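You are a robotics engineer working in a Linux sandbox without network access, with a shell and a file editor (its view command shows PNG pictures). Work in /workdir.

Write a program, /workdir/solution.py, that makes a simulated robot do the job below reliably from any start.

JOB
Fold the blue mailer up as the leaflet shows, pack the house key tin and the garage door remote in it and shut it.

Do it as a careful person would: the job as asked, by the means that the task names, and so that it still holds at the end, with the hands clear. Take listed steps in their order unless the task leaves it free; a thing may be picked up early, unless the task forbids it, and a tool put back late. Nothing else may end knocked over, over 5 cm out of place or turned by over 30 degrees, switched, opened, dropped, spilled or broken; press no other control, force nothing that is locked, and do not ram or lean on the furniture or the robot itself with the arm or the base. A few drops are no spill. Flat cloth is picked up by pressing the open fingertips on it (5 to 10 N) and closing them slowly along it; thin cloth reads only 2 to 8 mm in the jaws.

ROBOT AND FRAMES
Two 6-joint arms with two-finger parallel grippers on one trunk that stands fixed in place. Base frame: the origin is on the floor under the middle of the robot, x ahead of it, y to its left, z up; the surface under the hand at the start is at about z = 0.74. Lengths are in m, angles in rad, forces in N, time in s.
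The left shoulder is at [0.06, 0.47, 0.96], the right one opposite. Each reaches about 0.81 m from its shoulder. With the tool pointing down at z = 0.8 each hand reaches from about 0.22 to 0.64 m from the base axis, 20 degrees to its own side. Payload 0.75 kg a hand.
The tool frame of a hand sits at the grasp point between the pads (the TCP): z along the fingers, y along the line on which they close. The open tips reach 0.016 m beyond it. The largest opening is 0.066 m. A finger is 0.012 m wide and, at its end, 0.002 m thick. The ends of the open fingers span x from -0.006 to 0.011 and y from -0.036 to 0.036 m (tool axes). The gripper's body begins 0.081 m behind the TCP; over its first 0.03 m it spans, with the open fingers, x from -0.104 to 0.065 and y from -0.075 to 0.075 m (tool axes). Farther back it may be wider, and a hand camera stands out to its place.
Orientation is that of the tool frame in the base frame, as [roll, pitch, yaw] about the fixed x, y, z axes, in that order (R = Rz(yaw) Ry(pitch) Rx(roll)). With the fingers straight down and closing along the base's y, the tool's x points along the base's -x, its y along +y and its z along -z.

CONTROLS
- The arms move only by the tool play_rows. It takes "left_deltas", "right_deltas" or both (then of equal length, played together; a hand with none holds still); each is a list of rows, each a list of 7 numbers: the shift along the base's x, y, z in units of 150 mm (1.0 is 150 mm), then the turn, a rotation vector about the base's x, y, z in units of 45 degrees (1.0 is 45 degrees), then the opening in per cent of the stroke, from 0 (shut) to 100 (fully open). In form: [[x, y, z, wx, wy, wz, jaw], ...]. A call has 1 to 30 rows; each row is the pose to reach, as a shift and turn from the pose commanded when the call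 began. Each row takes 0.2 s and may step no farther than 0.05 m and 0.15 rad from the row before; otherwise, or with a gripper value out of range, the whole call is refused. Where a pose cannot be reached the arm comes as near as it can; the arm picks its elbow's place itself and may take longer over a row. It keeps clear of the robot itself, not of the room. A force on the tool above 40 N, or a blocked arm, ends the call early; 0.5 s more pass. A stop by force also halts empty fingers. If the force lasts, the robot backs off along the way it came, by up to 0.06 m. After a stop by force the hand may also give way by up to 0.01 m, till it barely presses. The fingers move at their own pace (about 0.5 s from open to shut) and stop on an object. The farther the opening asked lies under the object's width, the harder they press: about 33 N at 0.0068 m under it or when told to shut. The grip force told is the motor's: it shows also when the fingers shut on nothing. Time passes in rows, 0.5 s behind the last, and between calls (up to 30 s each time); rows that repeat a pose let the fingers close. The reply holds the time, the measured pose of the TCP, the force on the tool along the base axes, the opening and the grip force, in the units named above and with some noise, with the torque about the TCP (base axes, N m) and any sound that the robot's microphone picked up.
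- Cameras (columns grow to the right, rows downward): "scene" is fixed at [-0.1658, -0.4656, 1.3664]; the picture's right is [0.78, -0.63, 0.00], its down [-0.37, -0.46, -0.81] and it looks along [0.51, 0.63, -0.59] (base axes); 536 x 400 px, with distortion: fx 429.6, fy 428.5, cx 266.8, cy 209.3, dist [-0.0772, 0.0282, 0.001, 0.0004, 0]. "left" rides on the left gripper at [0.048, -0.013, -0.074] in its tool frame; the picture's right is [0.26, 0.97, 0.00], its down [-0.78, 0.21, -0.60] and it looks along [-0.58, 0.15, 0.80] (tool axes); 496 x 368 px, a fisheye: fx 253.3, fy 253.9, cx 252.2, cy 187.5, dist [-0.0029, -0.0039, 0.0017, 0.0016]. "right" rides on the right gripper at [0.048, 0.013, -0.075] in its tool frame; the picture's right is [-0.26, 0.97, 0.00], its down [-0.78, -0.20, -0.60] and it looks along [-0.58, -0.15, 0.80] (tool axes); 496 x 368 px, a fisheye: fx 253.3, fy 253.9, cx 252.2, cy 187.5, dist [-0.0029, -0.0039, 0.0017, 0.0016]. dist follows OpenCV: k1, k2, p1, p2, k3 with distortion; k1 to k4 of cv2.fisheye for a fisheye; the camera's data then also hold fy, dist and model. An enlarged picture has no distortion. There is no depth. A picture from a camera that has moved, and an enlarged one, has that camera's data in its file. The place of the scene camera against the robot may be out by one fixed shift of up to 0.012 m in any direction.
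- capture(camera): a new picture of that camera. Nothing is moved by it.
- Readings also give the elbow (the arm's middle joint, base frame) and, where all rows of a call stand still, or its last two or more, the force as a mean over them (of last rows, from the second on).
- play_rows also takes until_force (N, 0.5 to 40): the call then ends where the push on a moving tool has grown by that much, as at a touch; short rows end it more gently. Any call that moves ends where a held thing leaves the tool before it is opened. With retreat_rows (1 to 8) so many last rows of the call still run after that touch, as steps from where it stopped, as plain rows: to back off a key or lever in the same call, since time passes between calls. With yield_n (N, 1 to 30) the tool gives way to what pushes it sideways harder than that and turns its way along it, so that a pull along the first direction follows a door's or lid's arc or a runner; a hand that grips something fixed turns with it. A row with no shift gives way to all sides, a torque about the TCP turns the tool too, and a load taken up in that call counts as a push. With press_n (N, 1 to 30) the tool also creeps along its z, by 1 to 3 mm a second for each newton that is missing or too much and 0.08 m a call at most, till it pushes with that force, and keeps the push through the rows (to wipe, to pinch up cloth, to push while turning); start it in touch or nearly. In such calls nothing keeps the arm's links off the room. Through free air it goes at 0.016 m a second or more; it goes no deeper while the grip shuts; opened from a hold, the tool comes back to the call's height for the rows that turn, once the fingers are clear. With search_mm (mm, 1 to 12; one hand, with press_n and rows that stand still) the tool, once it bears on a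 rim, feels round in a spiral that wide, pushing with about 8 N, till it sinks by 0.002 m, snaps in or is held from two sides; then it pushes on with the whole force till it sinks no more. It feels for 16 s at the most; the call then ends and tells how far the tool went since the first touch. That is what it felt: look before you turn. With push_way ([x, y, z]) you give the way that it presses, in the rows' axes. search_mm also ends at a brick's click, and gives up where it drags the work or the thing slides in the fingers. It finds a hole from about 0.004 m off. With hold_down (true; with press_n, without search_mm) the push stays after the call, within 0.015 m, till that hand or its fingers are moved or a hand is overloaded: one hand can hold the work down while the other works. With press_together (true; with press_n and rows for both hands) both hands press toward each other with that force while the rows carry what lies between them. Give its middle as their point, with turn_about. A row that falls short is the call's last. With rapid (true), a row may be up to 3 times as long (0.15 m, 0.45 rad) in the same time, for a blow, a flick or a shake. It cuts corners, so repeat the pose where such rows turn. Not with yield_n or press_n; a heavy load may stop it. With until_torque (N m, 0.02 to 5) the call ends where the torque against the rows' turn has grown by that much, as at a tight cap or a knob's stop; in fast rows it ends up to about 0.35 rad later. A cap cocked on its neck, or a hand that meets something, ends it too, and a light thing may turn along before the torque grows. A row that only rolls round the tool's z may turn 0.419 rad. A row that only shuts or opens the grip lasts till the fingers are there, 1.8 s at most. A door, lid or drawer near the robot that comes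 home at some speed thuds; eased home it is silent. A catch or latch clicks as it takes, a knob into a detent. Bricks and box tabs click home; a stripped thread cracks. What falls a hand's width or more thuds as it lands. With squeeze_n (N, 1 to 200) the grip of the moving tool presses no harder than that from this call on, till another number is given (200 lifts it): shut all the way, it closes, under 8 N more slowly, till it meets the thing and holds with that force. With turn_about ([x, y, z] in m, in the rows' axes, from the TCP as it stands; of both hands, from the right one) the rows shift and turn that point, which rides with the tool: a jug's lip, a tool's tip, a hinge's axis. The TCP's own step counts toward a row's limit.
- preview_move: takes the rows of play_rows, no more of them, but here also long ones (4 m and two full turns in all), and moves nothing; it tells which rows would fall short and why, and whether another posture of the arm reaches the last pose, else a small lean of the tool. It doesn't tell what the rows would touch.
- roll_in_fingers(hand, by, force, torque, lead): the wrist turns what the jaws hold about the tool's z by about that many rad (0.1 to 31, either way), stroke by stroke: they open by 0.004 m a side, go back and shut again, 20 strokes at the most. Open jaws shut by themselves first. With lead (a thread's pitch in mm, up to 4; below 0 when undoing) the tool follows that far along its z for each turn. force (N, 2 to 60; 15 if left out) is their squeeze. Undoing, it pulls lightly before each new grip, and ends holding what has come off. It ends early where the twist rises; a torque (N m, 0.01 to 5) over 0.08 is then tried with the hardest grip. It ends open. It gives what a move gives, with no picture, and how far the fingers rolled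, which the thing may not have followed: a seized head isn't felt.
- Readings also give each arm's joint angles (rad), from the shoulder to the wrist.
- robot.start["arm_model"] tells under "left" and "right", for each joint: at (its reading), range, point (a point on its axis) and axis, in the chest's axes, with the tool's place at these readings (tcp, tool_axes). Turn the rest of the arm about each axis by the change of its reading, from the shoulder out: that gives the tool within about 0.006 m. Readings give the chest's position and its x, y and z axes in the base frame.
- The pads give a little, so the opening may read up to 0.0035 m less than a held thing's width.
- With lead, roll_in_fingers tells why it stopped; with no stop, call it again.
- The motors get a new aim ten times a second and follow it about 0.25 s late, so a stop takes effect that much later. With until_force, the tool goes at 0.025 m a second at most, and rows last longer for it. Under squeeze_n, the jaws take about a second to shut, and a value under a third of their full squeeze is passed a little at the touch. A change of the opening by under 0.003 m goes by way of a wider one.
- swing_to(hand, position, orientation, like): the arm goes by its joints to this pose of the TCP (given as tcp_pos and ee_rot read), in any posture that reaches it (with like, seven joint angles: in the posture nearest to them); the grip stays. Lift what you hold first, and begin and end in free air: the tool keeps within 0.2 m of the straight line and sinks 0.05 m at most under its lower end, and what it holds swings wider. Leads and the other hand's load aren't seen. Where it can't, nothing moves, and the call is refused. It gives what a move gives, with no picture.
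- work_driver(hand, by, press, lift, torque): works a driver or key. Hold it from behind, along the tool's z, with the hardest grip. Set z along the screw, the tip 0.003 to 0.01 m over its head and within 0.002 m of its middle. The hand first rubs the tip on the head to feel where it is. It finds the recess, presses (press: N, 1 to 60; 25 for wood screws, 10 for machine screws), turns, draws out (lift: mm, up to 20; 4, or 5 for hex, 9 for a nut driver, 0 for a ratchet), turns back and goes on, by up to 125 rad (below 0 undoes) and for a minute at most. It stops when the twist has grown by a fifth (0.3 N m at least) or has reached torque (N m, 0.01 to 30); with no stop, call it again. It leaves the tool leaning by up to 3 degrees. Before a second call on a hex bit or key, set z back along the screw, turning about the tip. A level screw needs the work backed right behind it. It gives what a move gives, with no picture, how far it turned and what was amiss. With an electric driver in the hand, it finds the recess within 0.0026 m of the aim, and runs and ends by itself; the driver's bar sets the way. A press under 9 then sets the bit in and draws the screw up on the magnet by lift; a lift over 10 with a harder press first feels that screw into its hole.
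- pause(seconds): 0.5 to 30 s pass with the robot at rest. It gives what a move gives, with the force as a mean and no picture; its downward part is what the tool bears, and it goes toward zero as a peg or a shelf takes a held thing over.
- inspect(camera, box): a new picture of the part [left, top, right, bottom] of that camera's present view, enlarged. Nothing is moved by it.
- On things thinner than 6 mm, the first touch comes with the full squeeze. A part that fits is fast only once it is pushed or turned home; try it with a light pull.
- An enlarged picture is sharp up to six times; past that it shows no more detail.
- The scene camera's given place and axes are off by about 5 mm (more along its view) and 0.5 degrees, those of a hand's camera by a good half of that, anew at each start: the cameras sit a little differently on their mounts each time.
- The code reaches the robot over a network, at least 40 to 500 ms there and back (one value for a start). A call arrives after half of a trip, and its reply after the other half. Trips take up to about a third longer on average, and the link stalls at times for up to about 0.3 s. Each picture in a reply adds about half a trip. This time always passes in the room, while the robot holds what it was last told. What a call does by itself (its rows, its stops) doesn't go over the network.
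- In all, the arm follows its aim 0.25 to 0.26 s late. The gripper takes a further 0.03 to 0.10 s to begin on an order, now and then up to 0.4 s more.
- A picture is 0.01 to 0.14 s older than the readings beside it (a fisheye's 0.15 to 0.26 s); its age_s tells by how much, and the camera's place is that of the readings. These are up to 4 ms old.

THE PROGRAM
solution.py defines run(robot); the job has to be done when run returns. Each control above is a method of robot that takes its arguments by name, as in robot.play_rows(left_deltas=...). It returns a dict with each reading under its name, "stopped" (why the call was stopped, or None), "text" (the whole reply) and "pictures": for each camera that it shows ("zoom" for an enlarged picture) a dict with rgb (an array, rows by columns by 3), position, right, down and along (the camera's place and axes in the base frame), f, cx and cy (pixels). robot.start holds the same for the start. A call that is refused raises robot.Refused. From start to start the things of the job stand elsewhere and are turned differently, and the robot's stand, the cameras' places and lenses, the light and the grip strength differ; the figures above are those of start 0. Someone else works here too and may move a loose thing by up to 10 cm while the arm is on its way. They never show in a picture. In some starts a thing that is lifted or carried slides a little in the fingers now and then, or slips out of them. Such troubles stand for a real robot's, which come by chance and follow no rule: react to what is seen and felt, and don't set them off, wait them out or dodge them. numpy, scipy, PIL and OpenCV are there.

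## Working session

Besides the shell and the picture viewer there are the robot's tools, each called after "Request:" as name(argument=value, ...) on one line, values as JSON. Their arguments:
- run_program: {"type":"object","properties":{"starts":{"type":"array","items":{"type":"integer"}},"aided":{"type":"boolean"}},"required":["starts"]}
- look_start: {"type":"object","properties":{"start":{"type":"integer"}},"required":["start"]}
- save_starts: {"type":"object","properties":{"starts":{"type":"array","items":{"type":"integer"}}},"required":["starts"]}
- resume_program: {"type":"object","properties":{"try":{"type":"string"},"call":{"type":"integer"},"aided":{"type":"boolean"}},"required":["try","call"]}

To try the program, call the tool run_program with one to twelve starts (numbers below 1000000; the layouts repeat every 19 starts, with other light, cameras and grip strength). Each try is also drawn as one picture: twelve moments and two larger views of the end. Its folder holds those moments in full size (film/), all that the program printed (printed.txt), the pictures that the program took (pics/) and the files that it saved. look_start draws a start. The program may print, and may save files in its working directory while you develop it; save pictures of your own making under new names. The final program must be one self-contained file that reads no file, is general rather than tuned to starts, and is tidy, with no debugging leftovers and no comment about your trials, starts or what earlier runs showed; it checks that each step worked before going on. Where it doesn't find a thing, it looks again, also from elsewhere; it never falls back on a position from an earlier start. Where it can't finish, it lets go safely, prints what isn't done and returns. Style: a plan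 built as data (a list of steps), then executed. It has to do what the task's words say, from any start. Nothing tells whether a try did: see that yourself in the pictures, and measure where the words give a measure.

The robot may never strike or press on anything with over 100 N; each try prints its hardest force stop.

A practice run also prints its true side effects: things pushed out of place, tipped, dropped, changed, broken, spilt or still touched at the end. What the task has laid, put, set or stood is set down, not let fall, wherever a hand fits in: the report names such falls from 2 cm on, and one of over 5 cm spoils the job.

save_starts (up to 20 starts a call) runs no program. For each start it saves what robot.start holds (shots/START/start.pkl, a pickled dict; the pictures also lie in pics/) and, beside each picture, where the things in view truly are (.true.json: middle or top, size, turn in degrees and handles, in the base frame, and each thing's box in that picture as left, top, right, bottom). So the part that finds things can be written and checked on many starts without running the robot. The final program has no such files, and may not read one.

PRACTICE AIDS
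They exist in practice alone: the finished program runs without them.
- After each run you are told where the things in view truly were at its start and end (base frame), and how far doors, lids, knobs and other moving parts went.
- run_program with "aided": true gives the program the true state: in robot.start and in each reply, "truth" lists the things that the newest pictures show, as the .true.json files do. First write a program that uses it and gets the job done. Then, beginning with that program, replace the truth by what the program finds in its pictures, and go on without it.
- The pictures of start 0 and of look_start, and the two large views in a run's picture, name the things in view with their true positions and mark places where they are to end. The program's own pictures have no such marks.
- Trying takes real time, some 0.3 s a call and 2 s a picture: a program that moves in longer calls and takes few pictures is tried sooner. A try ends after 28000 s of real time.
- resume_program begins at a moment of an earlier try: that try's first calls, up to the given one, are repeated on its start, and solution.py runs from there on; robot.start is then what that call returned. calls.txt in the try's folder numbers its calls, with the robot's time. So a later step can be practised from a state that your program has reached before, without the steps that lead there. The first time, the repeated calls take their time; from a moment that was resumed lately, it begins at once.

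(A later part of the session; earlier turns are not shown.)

```bash
cd /workdir; ls -R runs | head -60; head -c 9000 runs/002_start6/printed.txt; cd runs/002_start6; python3 -c "
from PIL import Image
ims=[Image.open(f'z{i}.png') for i in range(1,10)]
W,H=ims[0].size
M=Image.new('RGB',(W*3,H*3))
for j,im in enumerate(ims): M.paste(im,((j%3)*W,(j//3)*H))
M.save(f'/workdir/pics/m0.png')
"
```

```text
runs:
002_start6

runs/002_start6:
calls.txt
film
film.png
pics
printed.txt
solution.py
z0.png
z1.png
z10.png
z2.png
z3.png
z4.png
z5.png
z6.png
z7.png
z8.png
z9.png

runs/002_start6/film:
00_0s.png
01_0s.png
02_0s.png
03_2s.png
04_2s.png
05_2s.png
06_2s.png
07_2s.png
08_2s.png
09_5s.png
10_5s.png
11_5s.png

runs/002_start6/pics:
000_left.json
000_left.png
000_right.json
000_right.png
000_scene.json
000_scene.png
002_scene.json
002_scene.png
003_zoom.json
003_zoom.png
004_zoom.json
004_zoom.png
005_zoom.json
005_zoom.png
006_zoom.json
006_zoom.png
007_zoom.json
007_zoom.png
008_zoom.json
008_zoom.png
009_zoom.json
009_zoom.png
010_zoom.json
[{"name": "blue mailer", "centre": [0.411, 0.11, 0.741], "size": [0.166, 0.093, 0.003], "yaw": -69.0, "tilt": 0, "foot_top_z": [0.74, 0.743]}, {"name": "house key tin", "centre": [0.483, 0.463, 0.748], "size": [0.082, 0.05, 0.016], "yaw": 179.0, "tilt": 0, "foot_top_z": [0.74, 0.756]}, {"name": "blue mailer inside", "top": [0.415, 0.111, 0.743], "size": [0.122, 0.066], "yaw": -69.0}, {"name": "garage door remote", "centre": [0.527, -0.255, 0.748], "size": [0.072, 0.044, 0.016], "yaw": 33.0, "tilt": 0, "foot_top_z": [0.74, 0.756]}, {"name": "blue mailer right front ear", "centre": [0.378, -0.01, 0.741], "handles": [[0.387, -0.022, 0.741]], "moves": "turns", "axis": [-0.93, -0.36, 0.0], "pivot": [0.369, 0.008, 0.741], "now": -0.0, "shut_open":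 [90.0, 0.0]}, {"name": "blue mailer right outer wall", "centre": [0.452, 0.005, 0.741], "moves": "turns", "axis": [-0.93, -0.36, 0.0], "pivot": [0.441, 0.032, 0.741], "now": -0.0, "shut_open": [90.0, 0.0]}, {"name": "blue mailer front wall", "centre": [0.341, 0.083, 0.741], "moves": "turns", "axis": [-0.36, 0.93, 0.0], "pivot": [0.368, 0.093, 0.741], "now": 0.0, "shut_open": [90.0, 0.0]}, {"name": "blue mailer right wall top", "centre": [0.463, -0.025, 0.741], "moves": "turns", "axis": [-0.93, -0.36, 0.0], "pivot": [0.462, -0.022, 0.741], "now": -0.0, "shut_open": [90.0, 0.0]}, {"name": "blue mailer right inner wall", "centre": [0.474, -0.055, 0.741], "handles": [[0.482, -0.074, 0.741]], "moves": "turns", "axis": [-0.93, -0.36, 0.0], "pivot": [0.464, -0.028, 0.741], "now": -0.0, "shut_open": [90.0, 0.0]}, {"name": "blue mailer right back ear", "centre": [0.516, 0.043, 0.741], "handles": [[0.518, 0.028, 0.741]], "moves": "turns", "axis": [-0.93, -0.36, 0.0], "pivot": [0.511, 0.062, 0.741], "now": 0.0, "shut_open": [90.0, 0.0]}, {"name": "blue mailer left wall top", "centre": [0.36, 0.245, 0.741], "moves": "turns", "axis": [0.93, 0.36, 0.0], "pivot": [0.361, 0.242, 0.741], "now": -0.0, "shut_open": [90.0, 0.0]}, {"name": "blue mailer left inner wall", "centre": [0.348, 0.275, 0.741], "handles": [[0.341, 0.294, 0.741]], "moves": "turns", "axis": [0.93, 0.36, 0.0], "pivot": [0.358, 0.248, 0.741], "now": -0.0, "shut_open": [90.0, 0.0]}, {"name": "blue mailer left outer wall", "centre": [0.371, 0.215, 0.741], "moves": "turns", "axis": [0.93, 0.36, 0.0], "pivot": [0.382, 0.188, 0.741], "now": -0.0, "shut_open": [90.0, 0.0]}, {"name": "blue mailer left back ear", "centre": [0.445, 0.23, 0.741], "handles": [[0.436, 0.242, 0.741]], "moves": "turns", "axis": [0.93, 0.36, 0.0], "pivot":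 [0.454, 0.212, 0.741], "now": 0.0, "shut_open": [90.0, 0.0]}, {"name": "blue mailer left front ear", "centre": [0.307, 0.177, 0.741], "handles": [[0.305, 0.192, 0.741]], "moves": "turns", "axis": [0.93, 0.36, 0.0], "pivot": [0.312, 0.157, 0.741], "now": -0.0, "shut_open": [90.0, 0.0]}, {"name": "blue mailer back wall", "centre": [0.482, 0.137, 0.741], "moves": "turns", "axis": [0.36, -0.93, 0.0], "pivot": [0.455, 0.126, 0.741], "now": -0.0, "shut_open": [90.0, 0.0]}]
t: 1.8
left_tcp_pos: [0.3831, 0.4447, 1.0286]
left_ee_rot: [-3.14, -0.026, 3.14]
left_ft_force: [4.0, -0.2, 1.6]
left_moment: [0.02, 0.1, 0.03]
left_finger_gap: 0.066
left_finger_force: 0.2
left_joint angles: [0.075, -0.093, 0.0, 1.784, 0.003, 1.478, 0.072]
left_elbow: [0.0914, 0.4679, 1.2634]
right_tcp_pos: [0.355, -0.2721, 0.9705]
right_ee_rot: [-3.133, -0.021, -3.14]
right_ft_force: [4.6, 2.8, 0.7]
right_moment: [-0.05, 0.08, 0.01]
right_finger_gap: 0.0658
right_finger_force: 0.1
right_joint angles: [0.588, 0.044, 0.0, 1.82, 0.005, 1.3, 0.585]
right_elbow: [0.1181, -0.4284, 1.2572]
left joints allow a turn about the tool's z of: [2.967, -2.967]
right joints allow a turn about the tool's z of: [2.443, -3.491]
chest position: [0.0, 0.0002, 0.96]
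chest axes: [[1.0, 0.0, 0.0], [0.0, 1.0, 0.0], [0.0, 0.0, 1.0]]
dict_keys([])
(396, 536, 3) {'position': array([0.1347, 0.1953, 1.728 ]), 'right': array([-0.1851, -0.9827,  0.    ]), 'down': array([-0.9147,  0.1723, -0.3656]), 'along': array([ 0.3593, -0.0677, -0.9308]), 'f': 1015.6, 'cx': 295.5, 'cy': 484.6, 'age_s': 0.123}
(396, 536, 3) {'position': array([0.1347, 0.1953, 1.728 ]), 'right': array([-0.1851, -0.9827,  0.    ]), 'down': array([-0.9147,  0.1723, -0.3656]), 'along': array([ 0.3593, -0.0677, -0.9308]), 'f': 2288.3, 'cx': 613.0, 'cy': 878.7, 'age_s': 0.08}
(396, 536, 3) {'position': array([0.1347, 0.1953, 1.728 ]), 'right': array([-0.1851, -0.9827,  0.    ]), 'down': array([-0.9147,  0.1723, -0.3656]), 'along': array([ 0.3593, -0.0677, -0.9308]), 'f': 2458.5, 'cx': 305.8, 'cy': 1025.6, 'age_s': 0.093}
(396, 536, 3) {'position': array([0.1347, 0.1953, 1.728 ]), 'right': array([-0.1851, -0.9827,  0.    ]), 'down': array([-0.9147,  0.1723, -0.3656]), 'along': array([ 0.3593, -0.0677, -0.9308]), 'f': 2434.7, 'cx': 2.5, 'cy': 1102.7, 'age_s': 0.089}
(396, 536, 3) {'position': array([0.1347, 0.1953, 1.728 ]), 'right': array([-0.1851, -0.9827,  0.    ]), 'down': array([-0.9147,  0.1723, -0.3656]), 'along': array([ 0.3593, -0.0677, -0.9308]), 'f': 2482.7, 'cx': 584.8, 'cy': 752.1, 'age_s': 0.073}
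(396, 536, 3) {'position': array([0.1347, 0.1953, 1.728 ]), 'right': array([-0.1851, -0.9827,  0.    ]), 'down': array([-0.9147,  0.1723, -0.3656]), 'along': array([ 0.3593, -0.0677, -0.9308]), 'f': 2488.9, 'cx': 278.2, 'cy': 808.7, 'age_s': 0.103}
(396, 536, 3) {'position': array([0.1347, 0.1953, 1.728 ]), 'right': array([-0.1851, -0.9827,  0.    ]), 'down': array([-0.9147,  0.1723, -0.3656]), 'along': array([ 0.3593, -0.0677, -0.9308]), 'f': 2464.6, 'cx': -27.4, 'cy': 887.9, 'age_s': 0.066}
(396, 536, 3) {'position': array([0.1347, 0.1953, 1.728 ]), 'right': array([-0.1851, -0.9827,  0.    ]), 'down': array([-0.9147,  0.1723, -0.3656]), 'along': array([ 0.3593, -0.0677, -0.9308]), 'f': 2507.5, 'cx': 530.6, 'cy': 559.3, 'age_s': 0.126}
(396, 536, 3) {'position': array([0.1347, 0.1953, 1.728 ]), 'right': array([-0.1851, -0.9827,  0.    ]), 'down': array([-0.9147,  0.1723, -0.3656]), 'along': array([ 0.3593, -0.0677, -0.9308]), 'f': 2507.5, 'cx': 221.9, 'cy': 643.5, 'age_s': 0.092}
(396, 536, 3) {'position': array([0.1347, 0.1953, 1.728 ]), 'right': array([-0.1851, -0.9827,  0.    ]), 'down': array([-0.9147,  0.1723, -0.3656]), 'along': array([ 0.3593, -0.0677, -0.9308]), 'f': 2485.8, 'cx': -57.0, 'cy': 724.8, 'age_s': 0.095}
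(396, 536, 3) {'position': array([0.1347, 0.1953, 1.728 ]), 'right': array([-0.1851, -0.9827,  0.    ]), 'down': array([-0.9147,  0.1723, -0.3656]), 'along': array([ 0.3593, -0.0677, -0.9308]), 'f': 1036.5, 'cx': 248.9, 'cy': 137.8, 'age_s': 0.078}
2.30 times; it has an f, cx and cy of its own
```

View /workdir/pics/m0.png

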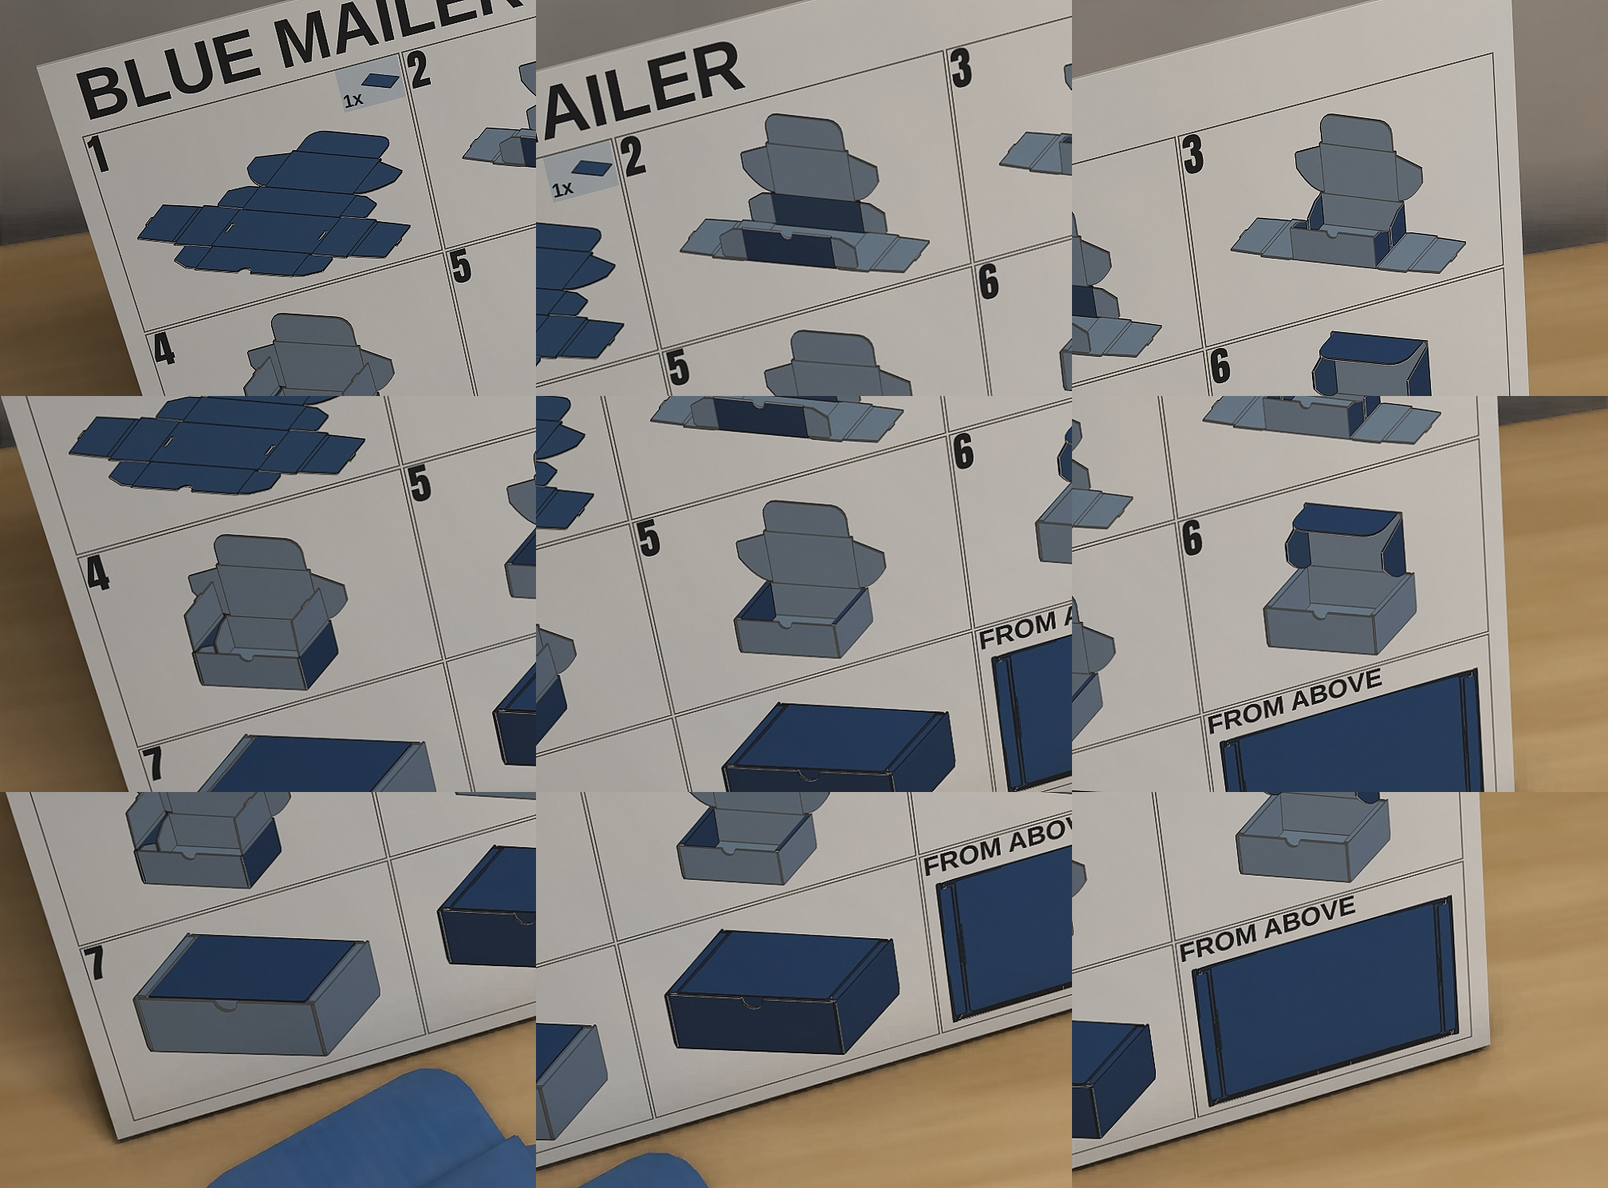

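```bash
cd /workdir; cat > solution.py <<'EOF'
import numpy as np, json
from PIL import Image
def run(robot):
    L=[[0,0.2*(i+1)/6*1.0/0.15*0.9,0,0,0,0,100] for i in range(6)]
    R=[[0,-0.25*(i+1)/6/0.15,0,0,0,0,100] for i in range(6)]
    r=robot.play_rows(left_deltas=L,right_deltas=R)
    r=robot.capture(camera='scene')
    T={t['name']:t for t in r['truth']}
    for x in (190,255,310):
        for y in (150,205,260):
            r=robot.inspect(camera='scene',box=[x,y,x+89,y+66])
            T.update({t['name']:t for t in r['truth']})
    for t in T.values(): print(t)
EOF
```

```text
(no output)
```

Request:
run_program(starts=[6], aided=true)

```text
start 6: the program ran to its end; ended at 3 s after 11 calls; force stops 0; side effects: none; picture: runs/003_start6/film.png
truly, at the start (base frame, m): blue mailer middle [0.411, 0.11, 0.741], turned -69.0 degrees; house key tin middle [0.483, 0.463, 0.748], turned 179.0 degrees; blue mailer inside top [0.415, 0.111, 0.743], turned -69.0 degrees; garage door remote middle [0.527, -0.255, 0.748], turned 33.0 degrees; blue mailer right front ear middle [0.378, -0.01, 0.741], turned to -0.0 degrees (shut 90.0, open 0.0); blue mailer right outer wall middle [0.452, 0.005, 0.741], turned to -0.0 degrees (shut 90.0, open 0.0); blue mailer front wall middle [0.341, 0.083, 0.741], turned to 0.0 degrees (shut 90.0, open 0.0); blue mailer right wall top middle [0.463, -0.025, 0.741], turned to -0.0 degrees (shut 90.0, open 0.0); blue mailer right inner wall middle [0.474, -0.055, 0.741], turned to -0.0 degrees (shut 90.0, open 0.0); blue mailer right back ear middle [0.516, 0.043, 0.741], turned to 0.0 degrees (shut 90.0, open 0.0); blue mailer left wall top middle [0.36, 0.245, 0.741], turned to -0.0 degrees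 (shut 90.0, open 0.0); blue mailer left inner wall middle [0.348, 0.275, 0.741], turned to -0.0 degrees (shut 90.0, open 0.0); blue mailer left outer wall middle [0.371, 0.215, 0.741], turned to -0.0 degrees (shut 90.0, open 0.0); blue mailer left back ear middle [0.445, 0.23, 0.741], turned to 0.0 degrees (shut 90.0, open 0.0); blue mailer left front ear middle [0.307, 0.177, 0.741], turned to -0.0 degrees (shut 90.0, open 0.0); blue mailer back wall middle [0.482, 0.137, 0.741], turned to -0.0 degrees (shut 90.0, open 0.0)
truly, at the end (base frame, m): blue mailer middle [0.411, 0.11, 0.741], turned -69.0 degrees; house key tin middle [0.483, 0.463, 0.748], turned 179.0 degrees; blue mailer inside top [0.415, 0.111, 0.743], turned -69.0 degrees; garage door remote middle [0.527, -0.255, 0.748], turned 33.0 degrees; tube vase middle [0.445, -0.455, 0.818], turned -90.0 degrees; ball knob middle [0.345, -0.42, 0.757], turned -90.0 degrees; tube vase middle [0.51, -0.455, 0.818], turned -90.0 degrees; ball knob middle [0.345, -0.485, 0.757], turned -90.0 degrees; tube holder middle [0.51, -0.455, 0.753], turned -90.0 degrees; tube vase middle [0.575, -0.455, 0.818], turned -90.0 degrees; blue mailer left inner wall middle [0.348, 0.275, 0.741], turned to -0.0 degrees (shut 90.0, open 0.0); blue mailer right inner wall middle [0.474, -0.055, 0.741], turned to -0.0 degrees (shut 90.0, open 0.0); blue mailer right front ear middle [0.378, -0.01, 0.741], turned to -0.0 degrees (shut 90.0, open 0.0); blue mailer left wall top middle [0.36, 0.245, 0.741], turned to -0.0 degrees (shut 90.0, open 0.0); blue mailer right wall top middle [0.463, -0.025, 0.741], turned to -0.0 degrees (shut 90.0, open 0.0); blue mailer left back ear middle [0.445, 0.23, 0.741], turned to 0.0 degrees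 (shut 90.0, open 0.0)
truly, parts that move: blue mailer right front ear turns from 90 (shut) to 0 (open) degrees: -0 at the start, -0 to -0 on the way, -0 at the end; blue mailer right outer wall turns from 90 (shut) to 0 (open) degrees: -0 at the start, -0 to -0 on the way, -0 at the end; blue mailer front wall turns from 90 (shut) to 0 (open) degrees: 0 at the start, 0 to 0 on the way, 0 at the end; blue mailer right wall top turns from 90 (shut) to 0 (open) degrees: -0 at the start, -0 to -0 on the way, -0 at the end; blue mailer right inner wall turns from 90 (shut) to 0 (open) degrees: -0 at the start, -0 to -0 on the way, -0 at the end; blue mailer right back ear turns from 90 (shut) to 0 (open) degrees: 0 at the start, 0 to 0 on the way, 0 at the end; blue mailer left wall top turns from 90 (shut) to 0 (open) degrees: -0 at the start, -0 to -0 on the way, -0 at the end; blue mailer left inner wall turns from 90 (shut) to 0 (open) degrees: -0 at the start, -0 to -0 on the way, -0 at the end
{'name': 'blue mailer', 'centre': [0.411, 0.11, 0.741], 'size': [0.166, 0.093, 0.003], 'yaw': -69.0, 'tilt': 0, 'foot_top_z': [0.74, 0.743]}
{'name': 'house key tin', 'centre': [0.483, 0.463, 0.748], 'size': [0.082, 0.05, 0.016], 'yaw': 179.0, 'tilt': 0, 'foot_top_z': [0.74, 0.756]}
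{'name': 'blue mailer inside', 'top': [0.415, 0.111, 0.743], 'size': [0.122, 0.066], 'yaw': -69.0}
{'name': 'garage door remote', 'centre': [0.527, -0.255, 0.748], 'size': [0.072, 0.044, 0.016], 'yaw': 33.0, 'tilt': 0, 'foot_top_z': [0.74, 0.756]}
{'name': 'tube vase', 'centre': [0.575, -0.455, 0.818], 'size': [0.025, 0.025, 0.145], 'yaw': -90.0, 'tilt': 0, 'foot_top_z': [0.746, 0.891]}
{'name': 'ball knob', 'centre': [0.345, -0.485, 0.757], 'size': [0.026, 0.026, 0.033], 'yaw': -90.0, 'tilt': 0, 'foot_top_z': [0.74, 0.773]}
{'name': 'tube holder', 'centre': [0.51, -0.455, 0.753], 'size': [0.06, 0.19, 0.026], 'yaw': -90.0, 'tilt': 0, 'foot_top_z': [0.74, 0.766]}
{'name': 'blue mailer left inner wall', 'centre': [0.348, 0.275, 0.741], 'handles': [[0.341, 0.294, 0.741]], 'moves': 'turns', 'axis': [0.93, 0.36, 0.0], 'pivot': [0.358, 0.248, 0.741], 'now': -0.0, 'shut_open': [90.0, 0.0]}
{'name': 'blue mailer right inner wall', 'centre': [0.474, -0.055, 0.741], 'handles': [[0.482, -0.074, 0.741]], 'moves': 'turns', 'axis': [-0.93, -0.36, 0.0], 'pivot': [0.464, -0.028, 0.741], 'now': -0.0, 'shut_open': [90.0, 0.0]}
{'name': 'blue mailer right front ear', 'centre': [0.378, -0.01, 0.741], 'handles': [[0.387, -0.022, 0.741]], 'moves': 'turns', 'axis': [-0.93, -0.36, 0.0], 'pivot': [0.369, 0.008, 0.741], 'now': -0.0, 'shut_open': [90.0, 0.0]}
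{'name': 'blue mailer left wall top', 'centre': [0.36, 0.245, 0.741], 'moves': 'turns', 'axis': [0.93, 0.36, 0.0], 'pivot': [0.361, 0.242, 0.741], 'now': -0.0, 'shut_open': [90.0, 0.0]}
{'name': 'blue mailer right wall top', 'centre': [0.463, -0.025, 0.741], 'moves': 'turns', 'axis': [-0.93, -0.36, 0.0], 'pivot': [0.462, -0.022, 0.741], 'now': -0.0, 'shut_open': [90.0, 0.0]}
{'name': 'blue mailer left back ear', 'centre': [0.445, 0.23, 0.741], 'handles': [[0.436, 0.242, 0.741]], 'moves': 'turns', 'axis': [0.93, 0.36, 0.0], 'pivot': [0.454, 0.212, 0.741], 'now': 0.0, 'shut_open': [90.0, 0.0]}
```

```bash
cd /workdir; mkdir -p dev; cat > dev/ortho.py <<'EOF'
import numpy as np, json, cv2, glob
from PIL import Image
def proj(c,P):
    d=P-np.array(c['position'])
    x=d@np.array(c['right']);y=d@np.array(c['down']);z=d@np.array(c['along'])
    return c['f']*x/z+c['cx'], c.get('fy',c['f'])*y/z+c['cy']
yaw=np.radians(-69+90)
ex=np.array([np.cos(yaw),np.sin(yaw),0]); ey=np.array([-np.sin(yaw),np.cos(yaw),0])
s=3.0
U=np.arange(280,-130,-1/s)/1000; V=np.arange(230,-230,-1/s)/1000
P=np.array([0.411,0.11,0.743])+U[:,None,None]*ex+V[None,:,None]*ey
out=np.zeros(P.shape,np.uint8)
for f in sorted(glob.glob('runs/003_start6/pics/*zoom.png')):
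    c=json.load(open(f[:-3]+'json')); im=cv2.imread(f)
    u,v=proj(c,P)
    m=(u>2)&(v>2)&(u<im.shape[1]-3)&(v<im.shape[0]-3)
    w=cv2.remap(im,u.astype('f4'),v.astype('f4'),cv2.INTER_CUBIC)
    out[m]=w[m]
cv2.imwrite('pics/ortho_raw.png',out)
for u in range(-120,280,20):
    y=int((280-u)*s); cv2.line(out,(0,y),(15,y),(0,255,255),1); cv2.putText(out,str(u),(17,y+4),0,0.4,(0,255,255))
for v in range(-220,230,20):
    x=int((230-v)*s); cv2.line(out,(x,0),(x,15),(0,255,255),1); cv2.putText(out,str(v),(x-12,28),0,0.4,(0,255,255))
cv2.imwrite('pics/m0.png',out)
EOF
python3 dev/ortho.py
python3 -c "
import json,numpy as np
from collections import defaultdict
D=defaultdict(list)
for i in range(19):
    names={}
    for c in ['scene','left','right']:
        for t in json.load(open(f'shots/{i}/pics/000_{c}.true.json'))['things']:
            names[t['name']]=t
    m=names['blue mailer']; a=np.radians(m['yaw']+90); c=np.array(m['centre'])
    R=np.array([[np.cos(a),np.sin(a),0],[-np.sin(a),np.cos(a),0],[0,0,1]])
    for n,t in names.items():
        if 'pivot' in t:
            D[n].append(np.r_[R@(t['centre']-c),R@(t['pivot']-c),R@(t.get('handles',[t['centre']])[0]-c),R@t['axis']/1000]*1000)
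        if 'inside' in n: D[n].append(R@(t['top']-c)*1000)
np.set_printoptions(precision=1,suppress=True,linewidth=200)
for n in sorted(D): print(n,len(D[n]),np.mean(D[n],0))
"
```

```text
blue mailer back wall 14 [75.9 -0.  -0.1 46.7 -0.2 -0.1 75.9 -0.  -0.1  0.  -1.   0. ]
blue mailer front wall 16 [-75.1  -0.3   0.  -46.4  -0.3  -0.1 -75.1  -0.3   0.   -0.    1.    0. ]
blue mailer inside 19 [ 4.1 -0.2  1.6]
blue mailer left back ear 15 [ 74.1 100.   -0.1  76.2  80.   -0.1  70.2 114.5  -0.1   1.    0.    0. ]
blue mailer left front ear 16 [-74.   99.9   0.  -76.2  79.6   0.  -70.5 114.    0.    1.    0.    0. ]
blue mailer left inner wall 16 [ -0.4 176.3  -0.1  -0.2 148.1   0.   -0.3 197.1  -0.1   1.    0.    0. ]
blue mailer left lid wing 12 [149.   93.1   0.  147.4  72.3   0.  157.6 113.4   0.    1.    0.    0. ]
blue mailer left outer wall 19 [ -0.2 112.4   0.   -0.1  83.2   0.   -0.2 112.4   0.    1.    0.    0. ]
blue mailer left wall top 19 [ -0.4 144.8   0.   -0.2 141.1   0.   -0.4 144.8   0.    1.    0.    0. ]
blue mailer lid 8 [149.4   0.1   0.  104.4   0.2   0.  149.4   0.1   0.    0.   -1.    0. ]
blue mailer right back ear 15 [  74.1  -99.9   -0.1   76.5  -80.    -0.1   70.6 -114.5   -0.1   -1.    -0.     0. ]
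blue mailer right front ear 18 [ -73.6 -100.2    0.   -76.   -80.3    0.   -69.8 -114.8    0.    -1.    -0.     0. ]
blue mailer right inner wall 16 [   0.5 -176.4    0.     0.3 -148.1    0.     0.4 -197.3    0.    -1.    -0.     0. ]
blue mailer right lid wing 6 [ 149.5  -92.6   -0.2  148.   -71.9   -0.2  158.4 -112.9   -0.2   -1.    -0.     0. ]
blue mailer right outer wall 16 [   0.3 -112.7    0.     0.2  -83.5    0.     0.3 -112.7    0.    -1.    -0.     0. ]
blue mailer right wall top 17 [   0.4 -144.9    0.     0.4 -141.5    0.     0.4 -144.9    0.    -1.    -0.     0. ]
blue mailer tuck flap 5 [219.6   0.3   0.  194.5  -0.1   0.  237.4   0.1  -0.2   0.   -1.    0. ]
```

View /workdir/pics/m0.png

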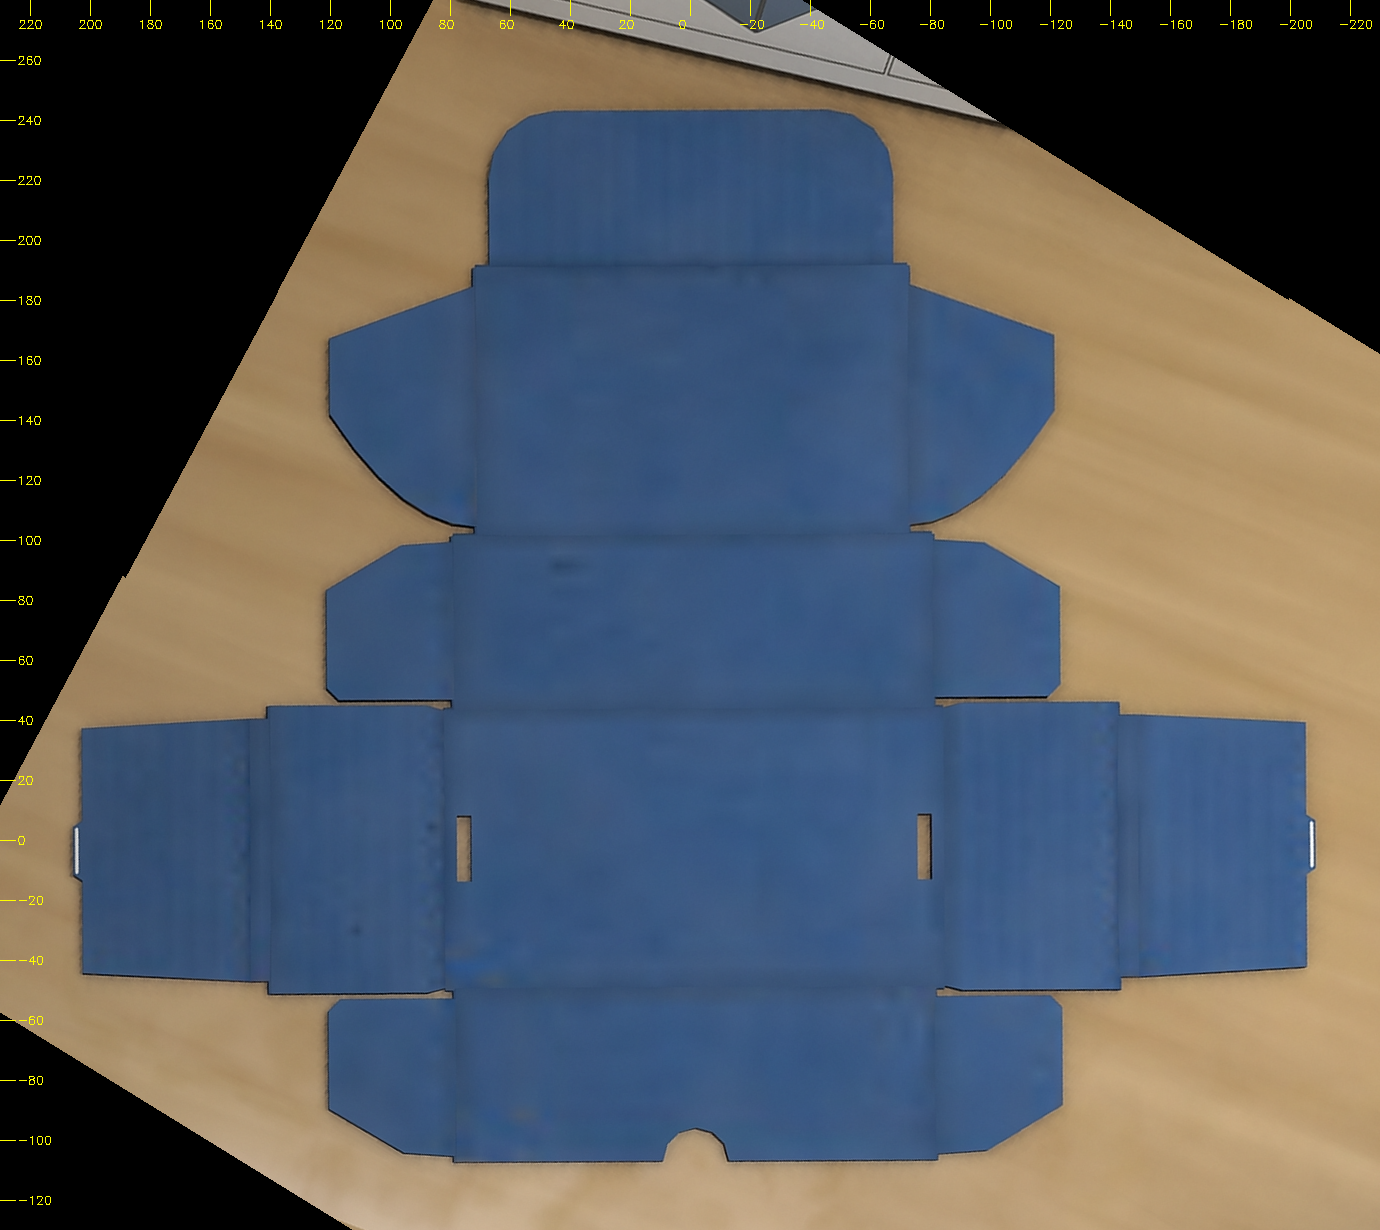

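```bash
cd /workdir
cat > dev/lib0.py <<'EOF'
import numpy as np, json, cv2, pickle
from scipy.spatial.transform import Rotation as Rot
np.set_printoptions(precision=4,suppress=True,linewidth=200)
def rz(a): return Rot.from_euler('z',a,degrees=True).as_matrix()
def rv(axis,a): return Rot.from_rotvec(np.array(axis,float)/np.linalg.norm(axis)*np.radians(a)).as_matrix()
DOWN=np.diag([-1.,1,-1])
class Rig:
    def __init__(s,robot):
        s.robot=robot; s.r=robot.start; s.cmd={}; s.jaw={}
        for h in ('left','right'):
            s.cmd[h]=s.meas(h); s.jaw[h]=min(100,s.r[h+'_finger_gap']/0.066*100)
        s.truth={}
    def meas(s,h):
        return np.array(s.r[h+'_tcp_pos']),Rot.from_euler('xyz',s.r[h+'_ee_rot']).as_matrix()
    def path(s,h,wps,step,turn):
        p,R=s.cmd[h]; j=s.jaw[h]; out=[]
        for w in wps:
            p1=p if w[0] is None else np.array(w[0],float); R1=R if len(w)<2 or w[1] is None else w[1]; j1=j if len(w)<3 or w[2] is None else w[2]
            d=Rot.from_matrix(R1@R.T).as_rotvec()
            n=max(1,int(np.ceil(max(np.linalg.norm(p1-p)/step,np.linalg.norm(d)/turn))))
            for k in range(1,n+1): out.append((p+(p1-p)*k/n,Rot.from_rotvec(d*k/n).as_matrix()@R,j1))
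            p,R,j=p1,R1,j1
        return out
    def go(s,left=None,right=None,step=0.03,turn=0.12,hold=0,**kw):
        P={h:s.path(h,w,step,turn) for h,w in (('left',left),('right',right)) if w}
        n=max(len(p) for p in P.values())+hold
        for h in P: P[h]+=[P[h][-1]]*(n-len(P[h]))
        for a in range(0,n,30):
            args={}
            for h in P:
                p0,R0=s.cmd[h]
                args[h+'_deltas']=[[*((p-p0)/0.15),*(Rot.from_matrix(R@R0.T).as_rotvec()/(np.pi/4)),j] for p,R,j in P[h][a:a+30]]
                args[h+'_deltas']=[[float(x) for x in r] for r in args[h+'_deltas']]
            s.r=s.robot.play_rows(**args,**kw)
            for h in P:
                p,R,j=P[h][a:a+30][-1]; s.cmd[h]=(p,R); s.jaw[h]=j
            if s.r['stopped']:
                print('STOPPED',s.r['stopped'])
                for h in P: s.cmd[h]=s.meas(h)
                break
        return s.r
    def show(s,h,tag=''):
        p,R=s.meas(h); c,C=s.cmd[h]
        print(tag,h,'p',(p*1000).round(1),'err',((p-c)*1000).round(1),'rot',np.degrees(Rot.from_matrix(R@C.T).as_rotvec()).round(1),'F',s.r[h+'_ft_force'],'gap',s.r[h+'_finger_gap'])
    def snap(s,cam,name=None,box=None):
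        r=s.robot.inspect(camera=cam,box=[int(b) for b in box]) if box is not None else s.robot.capture(camera=cam)
        pic=r['pictures']['zoom' if box is not None else cam]
        if 'truth' in r: s.truth.update({t['name']:t for t in r['truth']}); s.seen=r['truth']
        if name:
            cv2.imwrite(name+'.png',pic['rgb'][...,::-1])
            pickle.dump((pic,{k:v for k,v in s.r.items() if k!='pictures'},s.cmd,r.get('truth')),open(name+'.pkl','wb'))
        return pic
    def zoom(s,P,rad,name=None):
        c=s.robot.start['pictures'].get('scene') or s.scene
        uv=project(c,np.array([P]))[0]; k=c['f']*rad/np.linalg.norm(np.array(P)-c['position'])
        H,W=c['rgb'].shape[:2]
        return s.snap('scene',name,[max(0,uv[0]-k*1.33),max(0,uv[1]-k),min(W,uv[0]+k*1.33),min(H,uv[1]+k)])
    def angles(s):
        print(' '.join('%s=%.0f'%(''.join(w[0] for w in t['name'].split()[2:]),t['now']) for t in sorted(s.seen,key=lambda t:t['name']) if 'now' in t and 'mailer' in t['name']),[(t['centre'],t['yaw'],t['tilt']) for t in s.seen if t['name']=='blue mailer'])
def project(c,P):
    d=(P-np.array(c['position']))@np.array([c['right'],c['down'],c['along']]).T
    x,y=d[...,0]/d[...,2],d[...,1]/d[...,2]; k=c.get('dist')
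    if k is not None and c.get('model')=='fisheye':
        r=np.hypot(d[...,0],d[...,1]); t=np.arctan2(r,d[...,2]); t2=t*t
        g=t*(1+t2*(k[0]+t2*(k[1]+t2*(k[2]+t2*k[3]))))/np.maximum(r,1e-9); x,y=d[...,0]*g,d[...,1]*g
    elif k is not None:
        r2=x*x+y*y; g=1+r2*(k[0]+r2*(k[1]+r2*k[4]))
        x,y=x*g+2*k[2]*x*y+k[3]*(r2+2*x*x),y*g+k[2]*(r2+2*y*y)+2*k[3]*x*y
    return np.stack([c['f']*x+c['cx'],c.get('fy',c['f'])*y+c['cy']],-1)
EOF
cat > dev/mont.py <<'EOF'
import sys,glob
from PIL import Image, ImageDraw
cols=int(sys.argv[1]); sc=float(sys.argv[2]); fs=[]
for a in sys.argv[3:]: fs+=sorted(glob.glob(a))
ims=[Image.open(f).convert('RGB') for f in fs]
W=int(max(i.size[0] for i in ims)*sc);H=int(max(i.size[1] for i in ims)*sc)
M=Image.new('RGB',(W*cols,H*((len(ims)+cols-1)//cols)))
for j,(f,im) in enumerate(zip(fs,ims)):
    im=im.resize((int(im.size[0]*sc),int(im.size[1]*sc)),Image.LANCZOS); ImageDraw.Draw(im).text((3,3),f.split('/')[-1][:-4],fill=(255,255,0))
    M.paste(im,((j%cols)*W,(j//cols)*H))
M.save('/workdir/pics/m0.png')
EOF
cat > dev/e1.py <<'EOF'
def run(robot):
    g=Rig(robot)
    c=robot.start['pictures']['scene']
    P=np.array([0.36,0.0,0.95])
    g.go(right=[([0.3,-0.35,0.9],DOWN)],left=[(P,DOWN)])
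    # tool z across the view
    d=P-c['position']; d/=np.linalg.norm(d)
    a=np.degrees(np.arctan2(d[1],d[0]))
    print(a,d)
    for k,(y,j) in enumerate([(a,100),(a,0),(a-90,0),(a-90,100)]):
        g.go(left=[(P,rz(y)@DOWN,j)],hold=3); g.show('left')
        g.zoom(P+[0,0,0.07],0.12,'g%d'%k)
        g.zoom(P+[0,0,0.02],0.05,'h%d'%k)
        if k<2: g.snap('left','i%d'%k)
EOF
cat dev/lib0.py dev/e1.py > solution.py
```

```text
(no output)
```

Request:
run_program(starts=[12])

```text
start 12: the program ran to its end; ended at 17 s after 15 calls; force stops 0; side effects: none; picture: runs/004_start12/film.png
truly, at the start (base frame, m): blue mailer middle [0.37, 0.03, 0.741], turned -69.0 degrees; house key tin middle [0.396, 0.36, 0.748], turned -164.0 degrees; blue mailer inside top [0.374, 0.031, 0.743], turned -69.0 degrees; garage door remote middle [0.354, -0.279, 0.748], turned 49.0 degrees; blue mailer left back ear middle [0.403, 0.15, 0.741], turned to 0.0 degrees (shut 90.0, open 0.0); blue mailer left wall top middle [0.318, 0.165, 0.741], turned to -0.0 degrees (shut 90.0, open 0.0); blue mailer left outer wall middle [0.329, 0.135, 0.741], turned to -0.0 degrees (shut 90.0, open 0.0); blue mailer left inner wall middle [0.306, 0.194, 0.741], turned to -0.0 degrees (shut 90.0, open 0.0); blue mailer left lid wing middle [0.476, 0.17, 0.741], turned to 0.0 degrees (shut 90.0, open 0.0); blue mailer right front ear middle [0.337, -0.09, 0.741], turned to -0.0 degrees (shut 90.0, open 0.0); blue mailer back wall middle [0.441, 0.057, 0.741], turned to -0.0 degrees (shut 90.0, open 0.0); blue mailer left front ear middle [0.265, 0.097, 0.741], turned to -0.0 degrees (shut 90.0, open 0.0); blue mailer right wall top middle [0.422, -0.105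, 0.741], turned to -0.0 degrees (shut 90.0, open 0.0); blue mailer right outer wall middle [0.411, -0.075, 0.741], turned to -0.0 degrees (shut 90.0, open 0.0); blue mailer right inner wall middle [0.434, -0.134, 0.741], turned to -0.0 degrees (shut 90.0, open 0.0); blue mailer lid middle [0.509, 0.084, 0.741], turned to -0.0 degrees (shut 90.0, open 0.0)
truly, at the end (base frame, m): blue mailer middle [0.37, 0.03, 0.741], turned -69.0 degrees; blue mailer inside top [0.374, 0.031, 0.743], turned -69.0 degrees; garage door remote middle [0.354, -0.279, 0.748], turned 49.0 degrees; ball knob middle [0.345, -0.42, 0.757], turned -90.0 degrees; blue mailer front wall middle [0.3, 0.003, 0.741], turned to 0.0 degrees (shut 90.0, open 0.0); tube vase middle [0.445, -0.455, 0.818], turned -90.0 degrees; ball knob middle [0.345, -0.485, 0.757], turned -90.0 degrees; blue mailer right outer wall middle [0.411, -0.075, 0.741], turned to -0.0 degrees (shut 90.0, open 0.0); blue mailer right front ear middle [0.337, -0.09, 0.741], turned to -0.0 degrees (shut 90.0, open 0.0); blue mailer back wall middle [0.441, 0.057, 0.741], turned to -0.0 degrees (shut 90.0, open 0.0); blue mailer right back ear middle [0.475, -0.037, 0.741], turned to 0.0 degrees (shut 90.0, open 0.0); blue mailer right wall top middle [0.422, -0.105, 0.741], turned to -0.0 degrees (shut 90.0, open 0.0); blue mailer left front ear middle [0.265, 0.097, 0.741], turned to -0.0 degrees (shut 90.0, open 0.0); blue mailer left outer wall middle [0.329, 0.135, 0.741], turned to -0.0 degrees (shut 90.0, open 0.0); blue mailer left back ear middle [0.403, 0.15, 0.741], turned to 0.0 degrees (shut 90.0, open 0.0); blue mailer right inner wall middle [0.434, -0.134, 0.741], turned to -0.0 degrees (shut 90.0, open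 0.0)
truly, parts that move: blue mailer left back ear turns from 90 (shut) to 0 (open) degrees: 0 at the start, 0 to 0 on the way, 0 at the end; blue mailer left wall top turns from 90 (shut) to 0 (open) degrees: -0 at the start, -0 to -0 on the way, -0 at the end; blue mailer left outer wall turns from 90 (shut) to 0 (open) degrees: -0 at the start, -0 to -0 on the way, -0 at the end; blue mailer left inner wall turns from 90 (shut) to 0 (open) degrees: -0 at the start, -0 to -0 on the way, -0 at the end; blue mailer left lid wing turns from 90 (shut) to 0 (open) degrees: 0 at the start, 0 to 0 on the way, 0 at the end; blue mailer right front ear turns from 90 (shut) to 0 (open) degrees: -0 at the start, -0 to -0 on the way, -0 at the end; blue mailer back wall turns from 90 (shut) to 0 (open) degrees: -0 at the start, -0 to -0 on the way, -0 at the end; blue mailer left front ear turns from 90 (shut) to 0 (open) degrees: -0 at the start, -0 to -0 on the way, -0 at the end
73.86754559002846 [ 0.2435  0.8417 -0.482 ]
 left p [359.8   1.  950.3] err [-0.2  1.   0.3] rot [ 1.5 -0.4 -0.3] F [-4.5, 7.9, -1.7] gap 0.0659
 left p [360.    0.9 950.4] err [0.  0.9 0.4] rot [ 1.6 -0.5  0.1] F [-2.4, 5.3, -0.8] gap 0.0
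 left p [358.3   0.3 931.9] err [ -1.7   0.3 -18.1] rot [1.5 0.6 0.2] F [2.0, -2.2, -0.4] gap 0.0
 left p [358.4   0.4 932.4] err [ -1.6   0.4 -17.6] rot [ 1.3  1.  -0. ] F [4.9, -7.7, 1.7] gap 0.0661
```

```bash
cd /workdir; python3 dev/mont.py 4 0.8 'runs/004*/g?.png' 'runs/004*/h?.png' 'runs/004*/i?.png'
```

```text
(no output)
```

View /workdir/pics/m0.png

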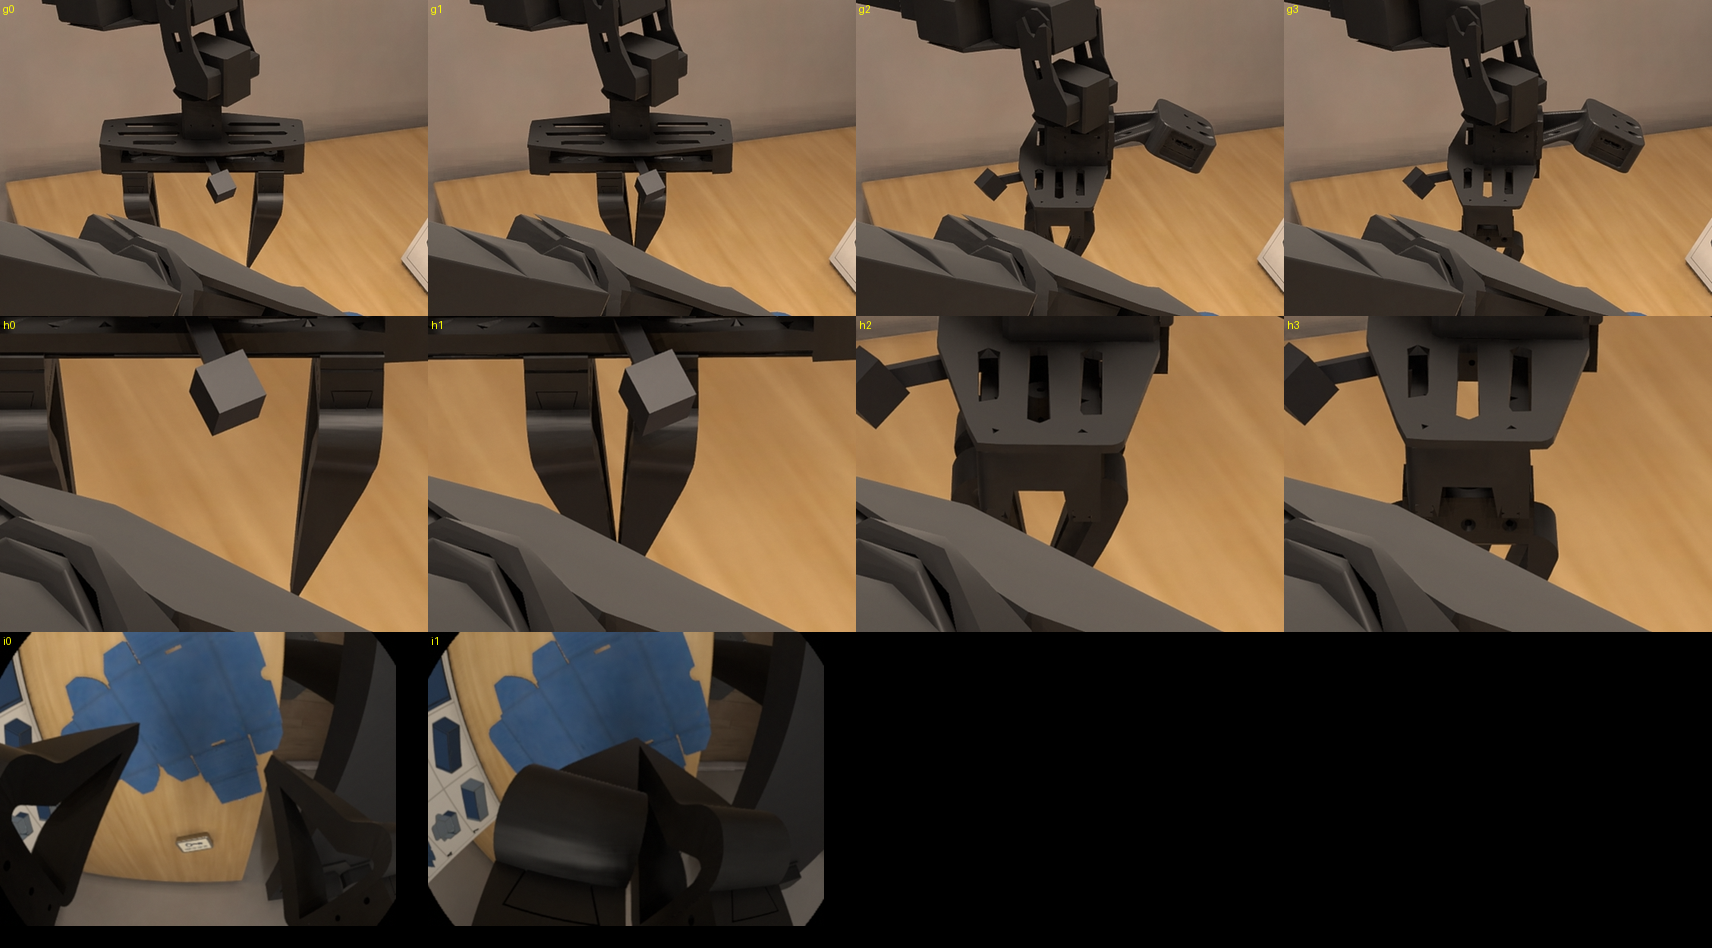

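```bash
cd /workdir; cat > dev/e2.py <<'EOF'
def tool(az,tilt,roll):
    """fingers lean toward azimuth az by tilt; roll 0 = big camera on the upper side"""
    return rz(az)@rv([0,1,0],-tilt)@rz(roll)@DOWN
def run(robot):
    g=Rig(robot); rng=np.random.default_rng(1)
    B=[t for t in robot.start['truth'] if t['name']=='blue mailer'][0]; c=np.array(B['centre'])
    park={'left':[0.25,0.36,0.95],'right':[0.25,-0.36,0.95]}
    for h,o,sg in (('left','right',1),('right','left',-1)):
        g.go(**{o:[(park[o],DOWN)]})
        for k in range(20):
            az=-sg*rng.uniform(30,100); tilt=rng.uniform(0,30); roll=rng.uniform(-100,100)
            p=np.array([rng.uniform(0.28,0.40),sg*rng.uniform(0.02,0.18),rng.uniform(0.81,0.92)])
            g.go(**{h:[(p,tool(az,tilt,roll),100)]},hold=3); g.show(h)
            g.snap(h,'%s%02d'%(h,k))
        g.go(**{h:[(g.cmd[h][0]+[0,0,0.05],)]})
    g.go(right=[(park['right'],DOWN)])
    g.snap('scene','scene')
    pickle.dump(robot.start,open('start.pkl','wb'))
    print(g.r['text'])
EOF
cat dev/lib0.py dev/e2.py > solution.py
```

```text
(no output)
```

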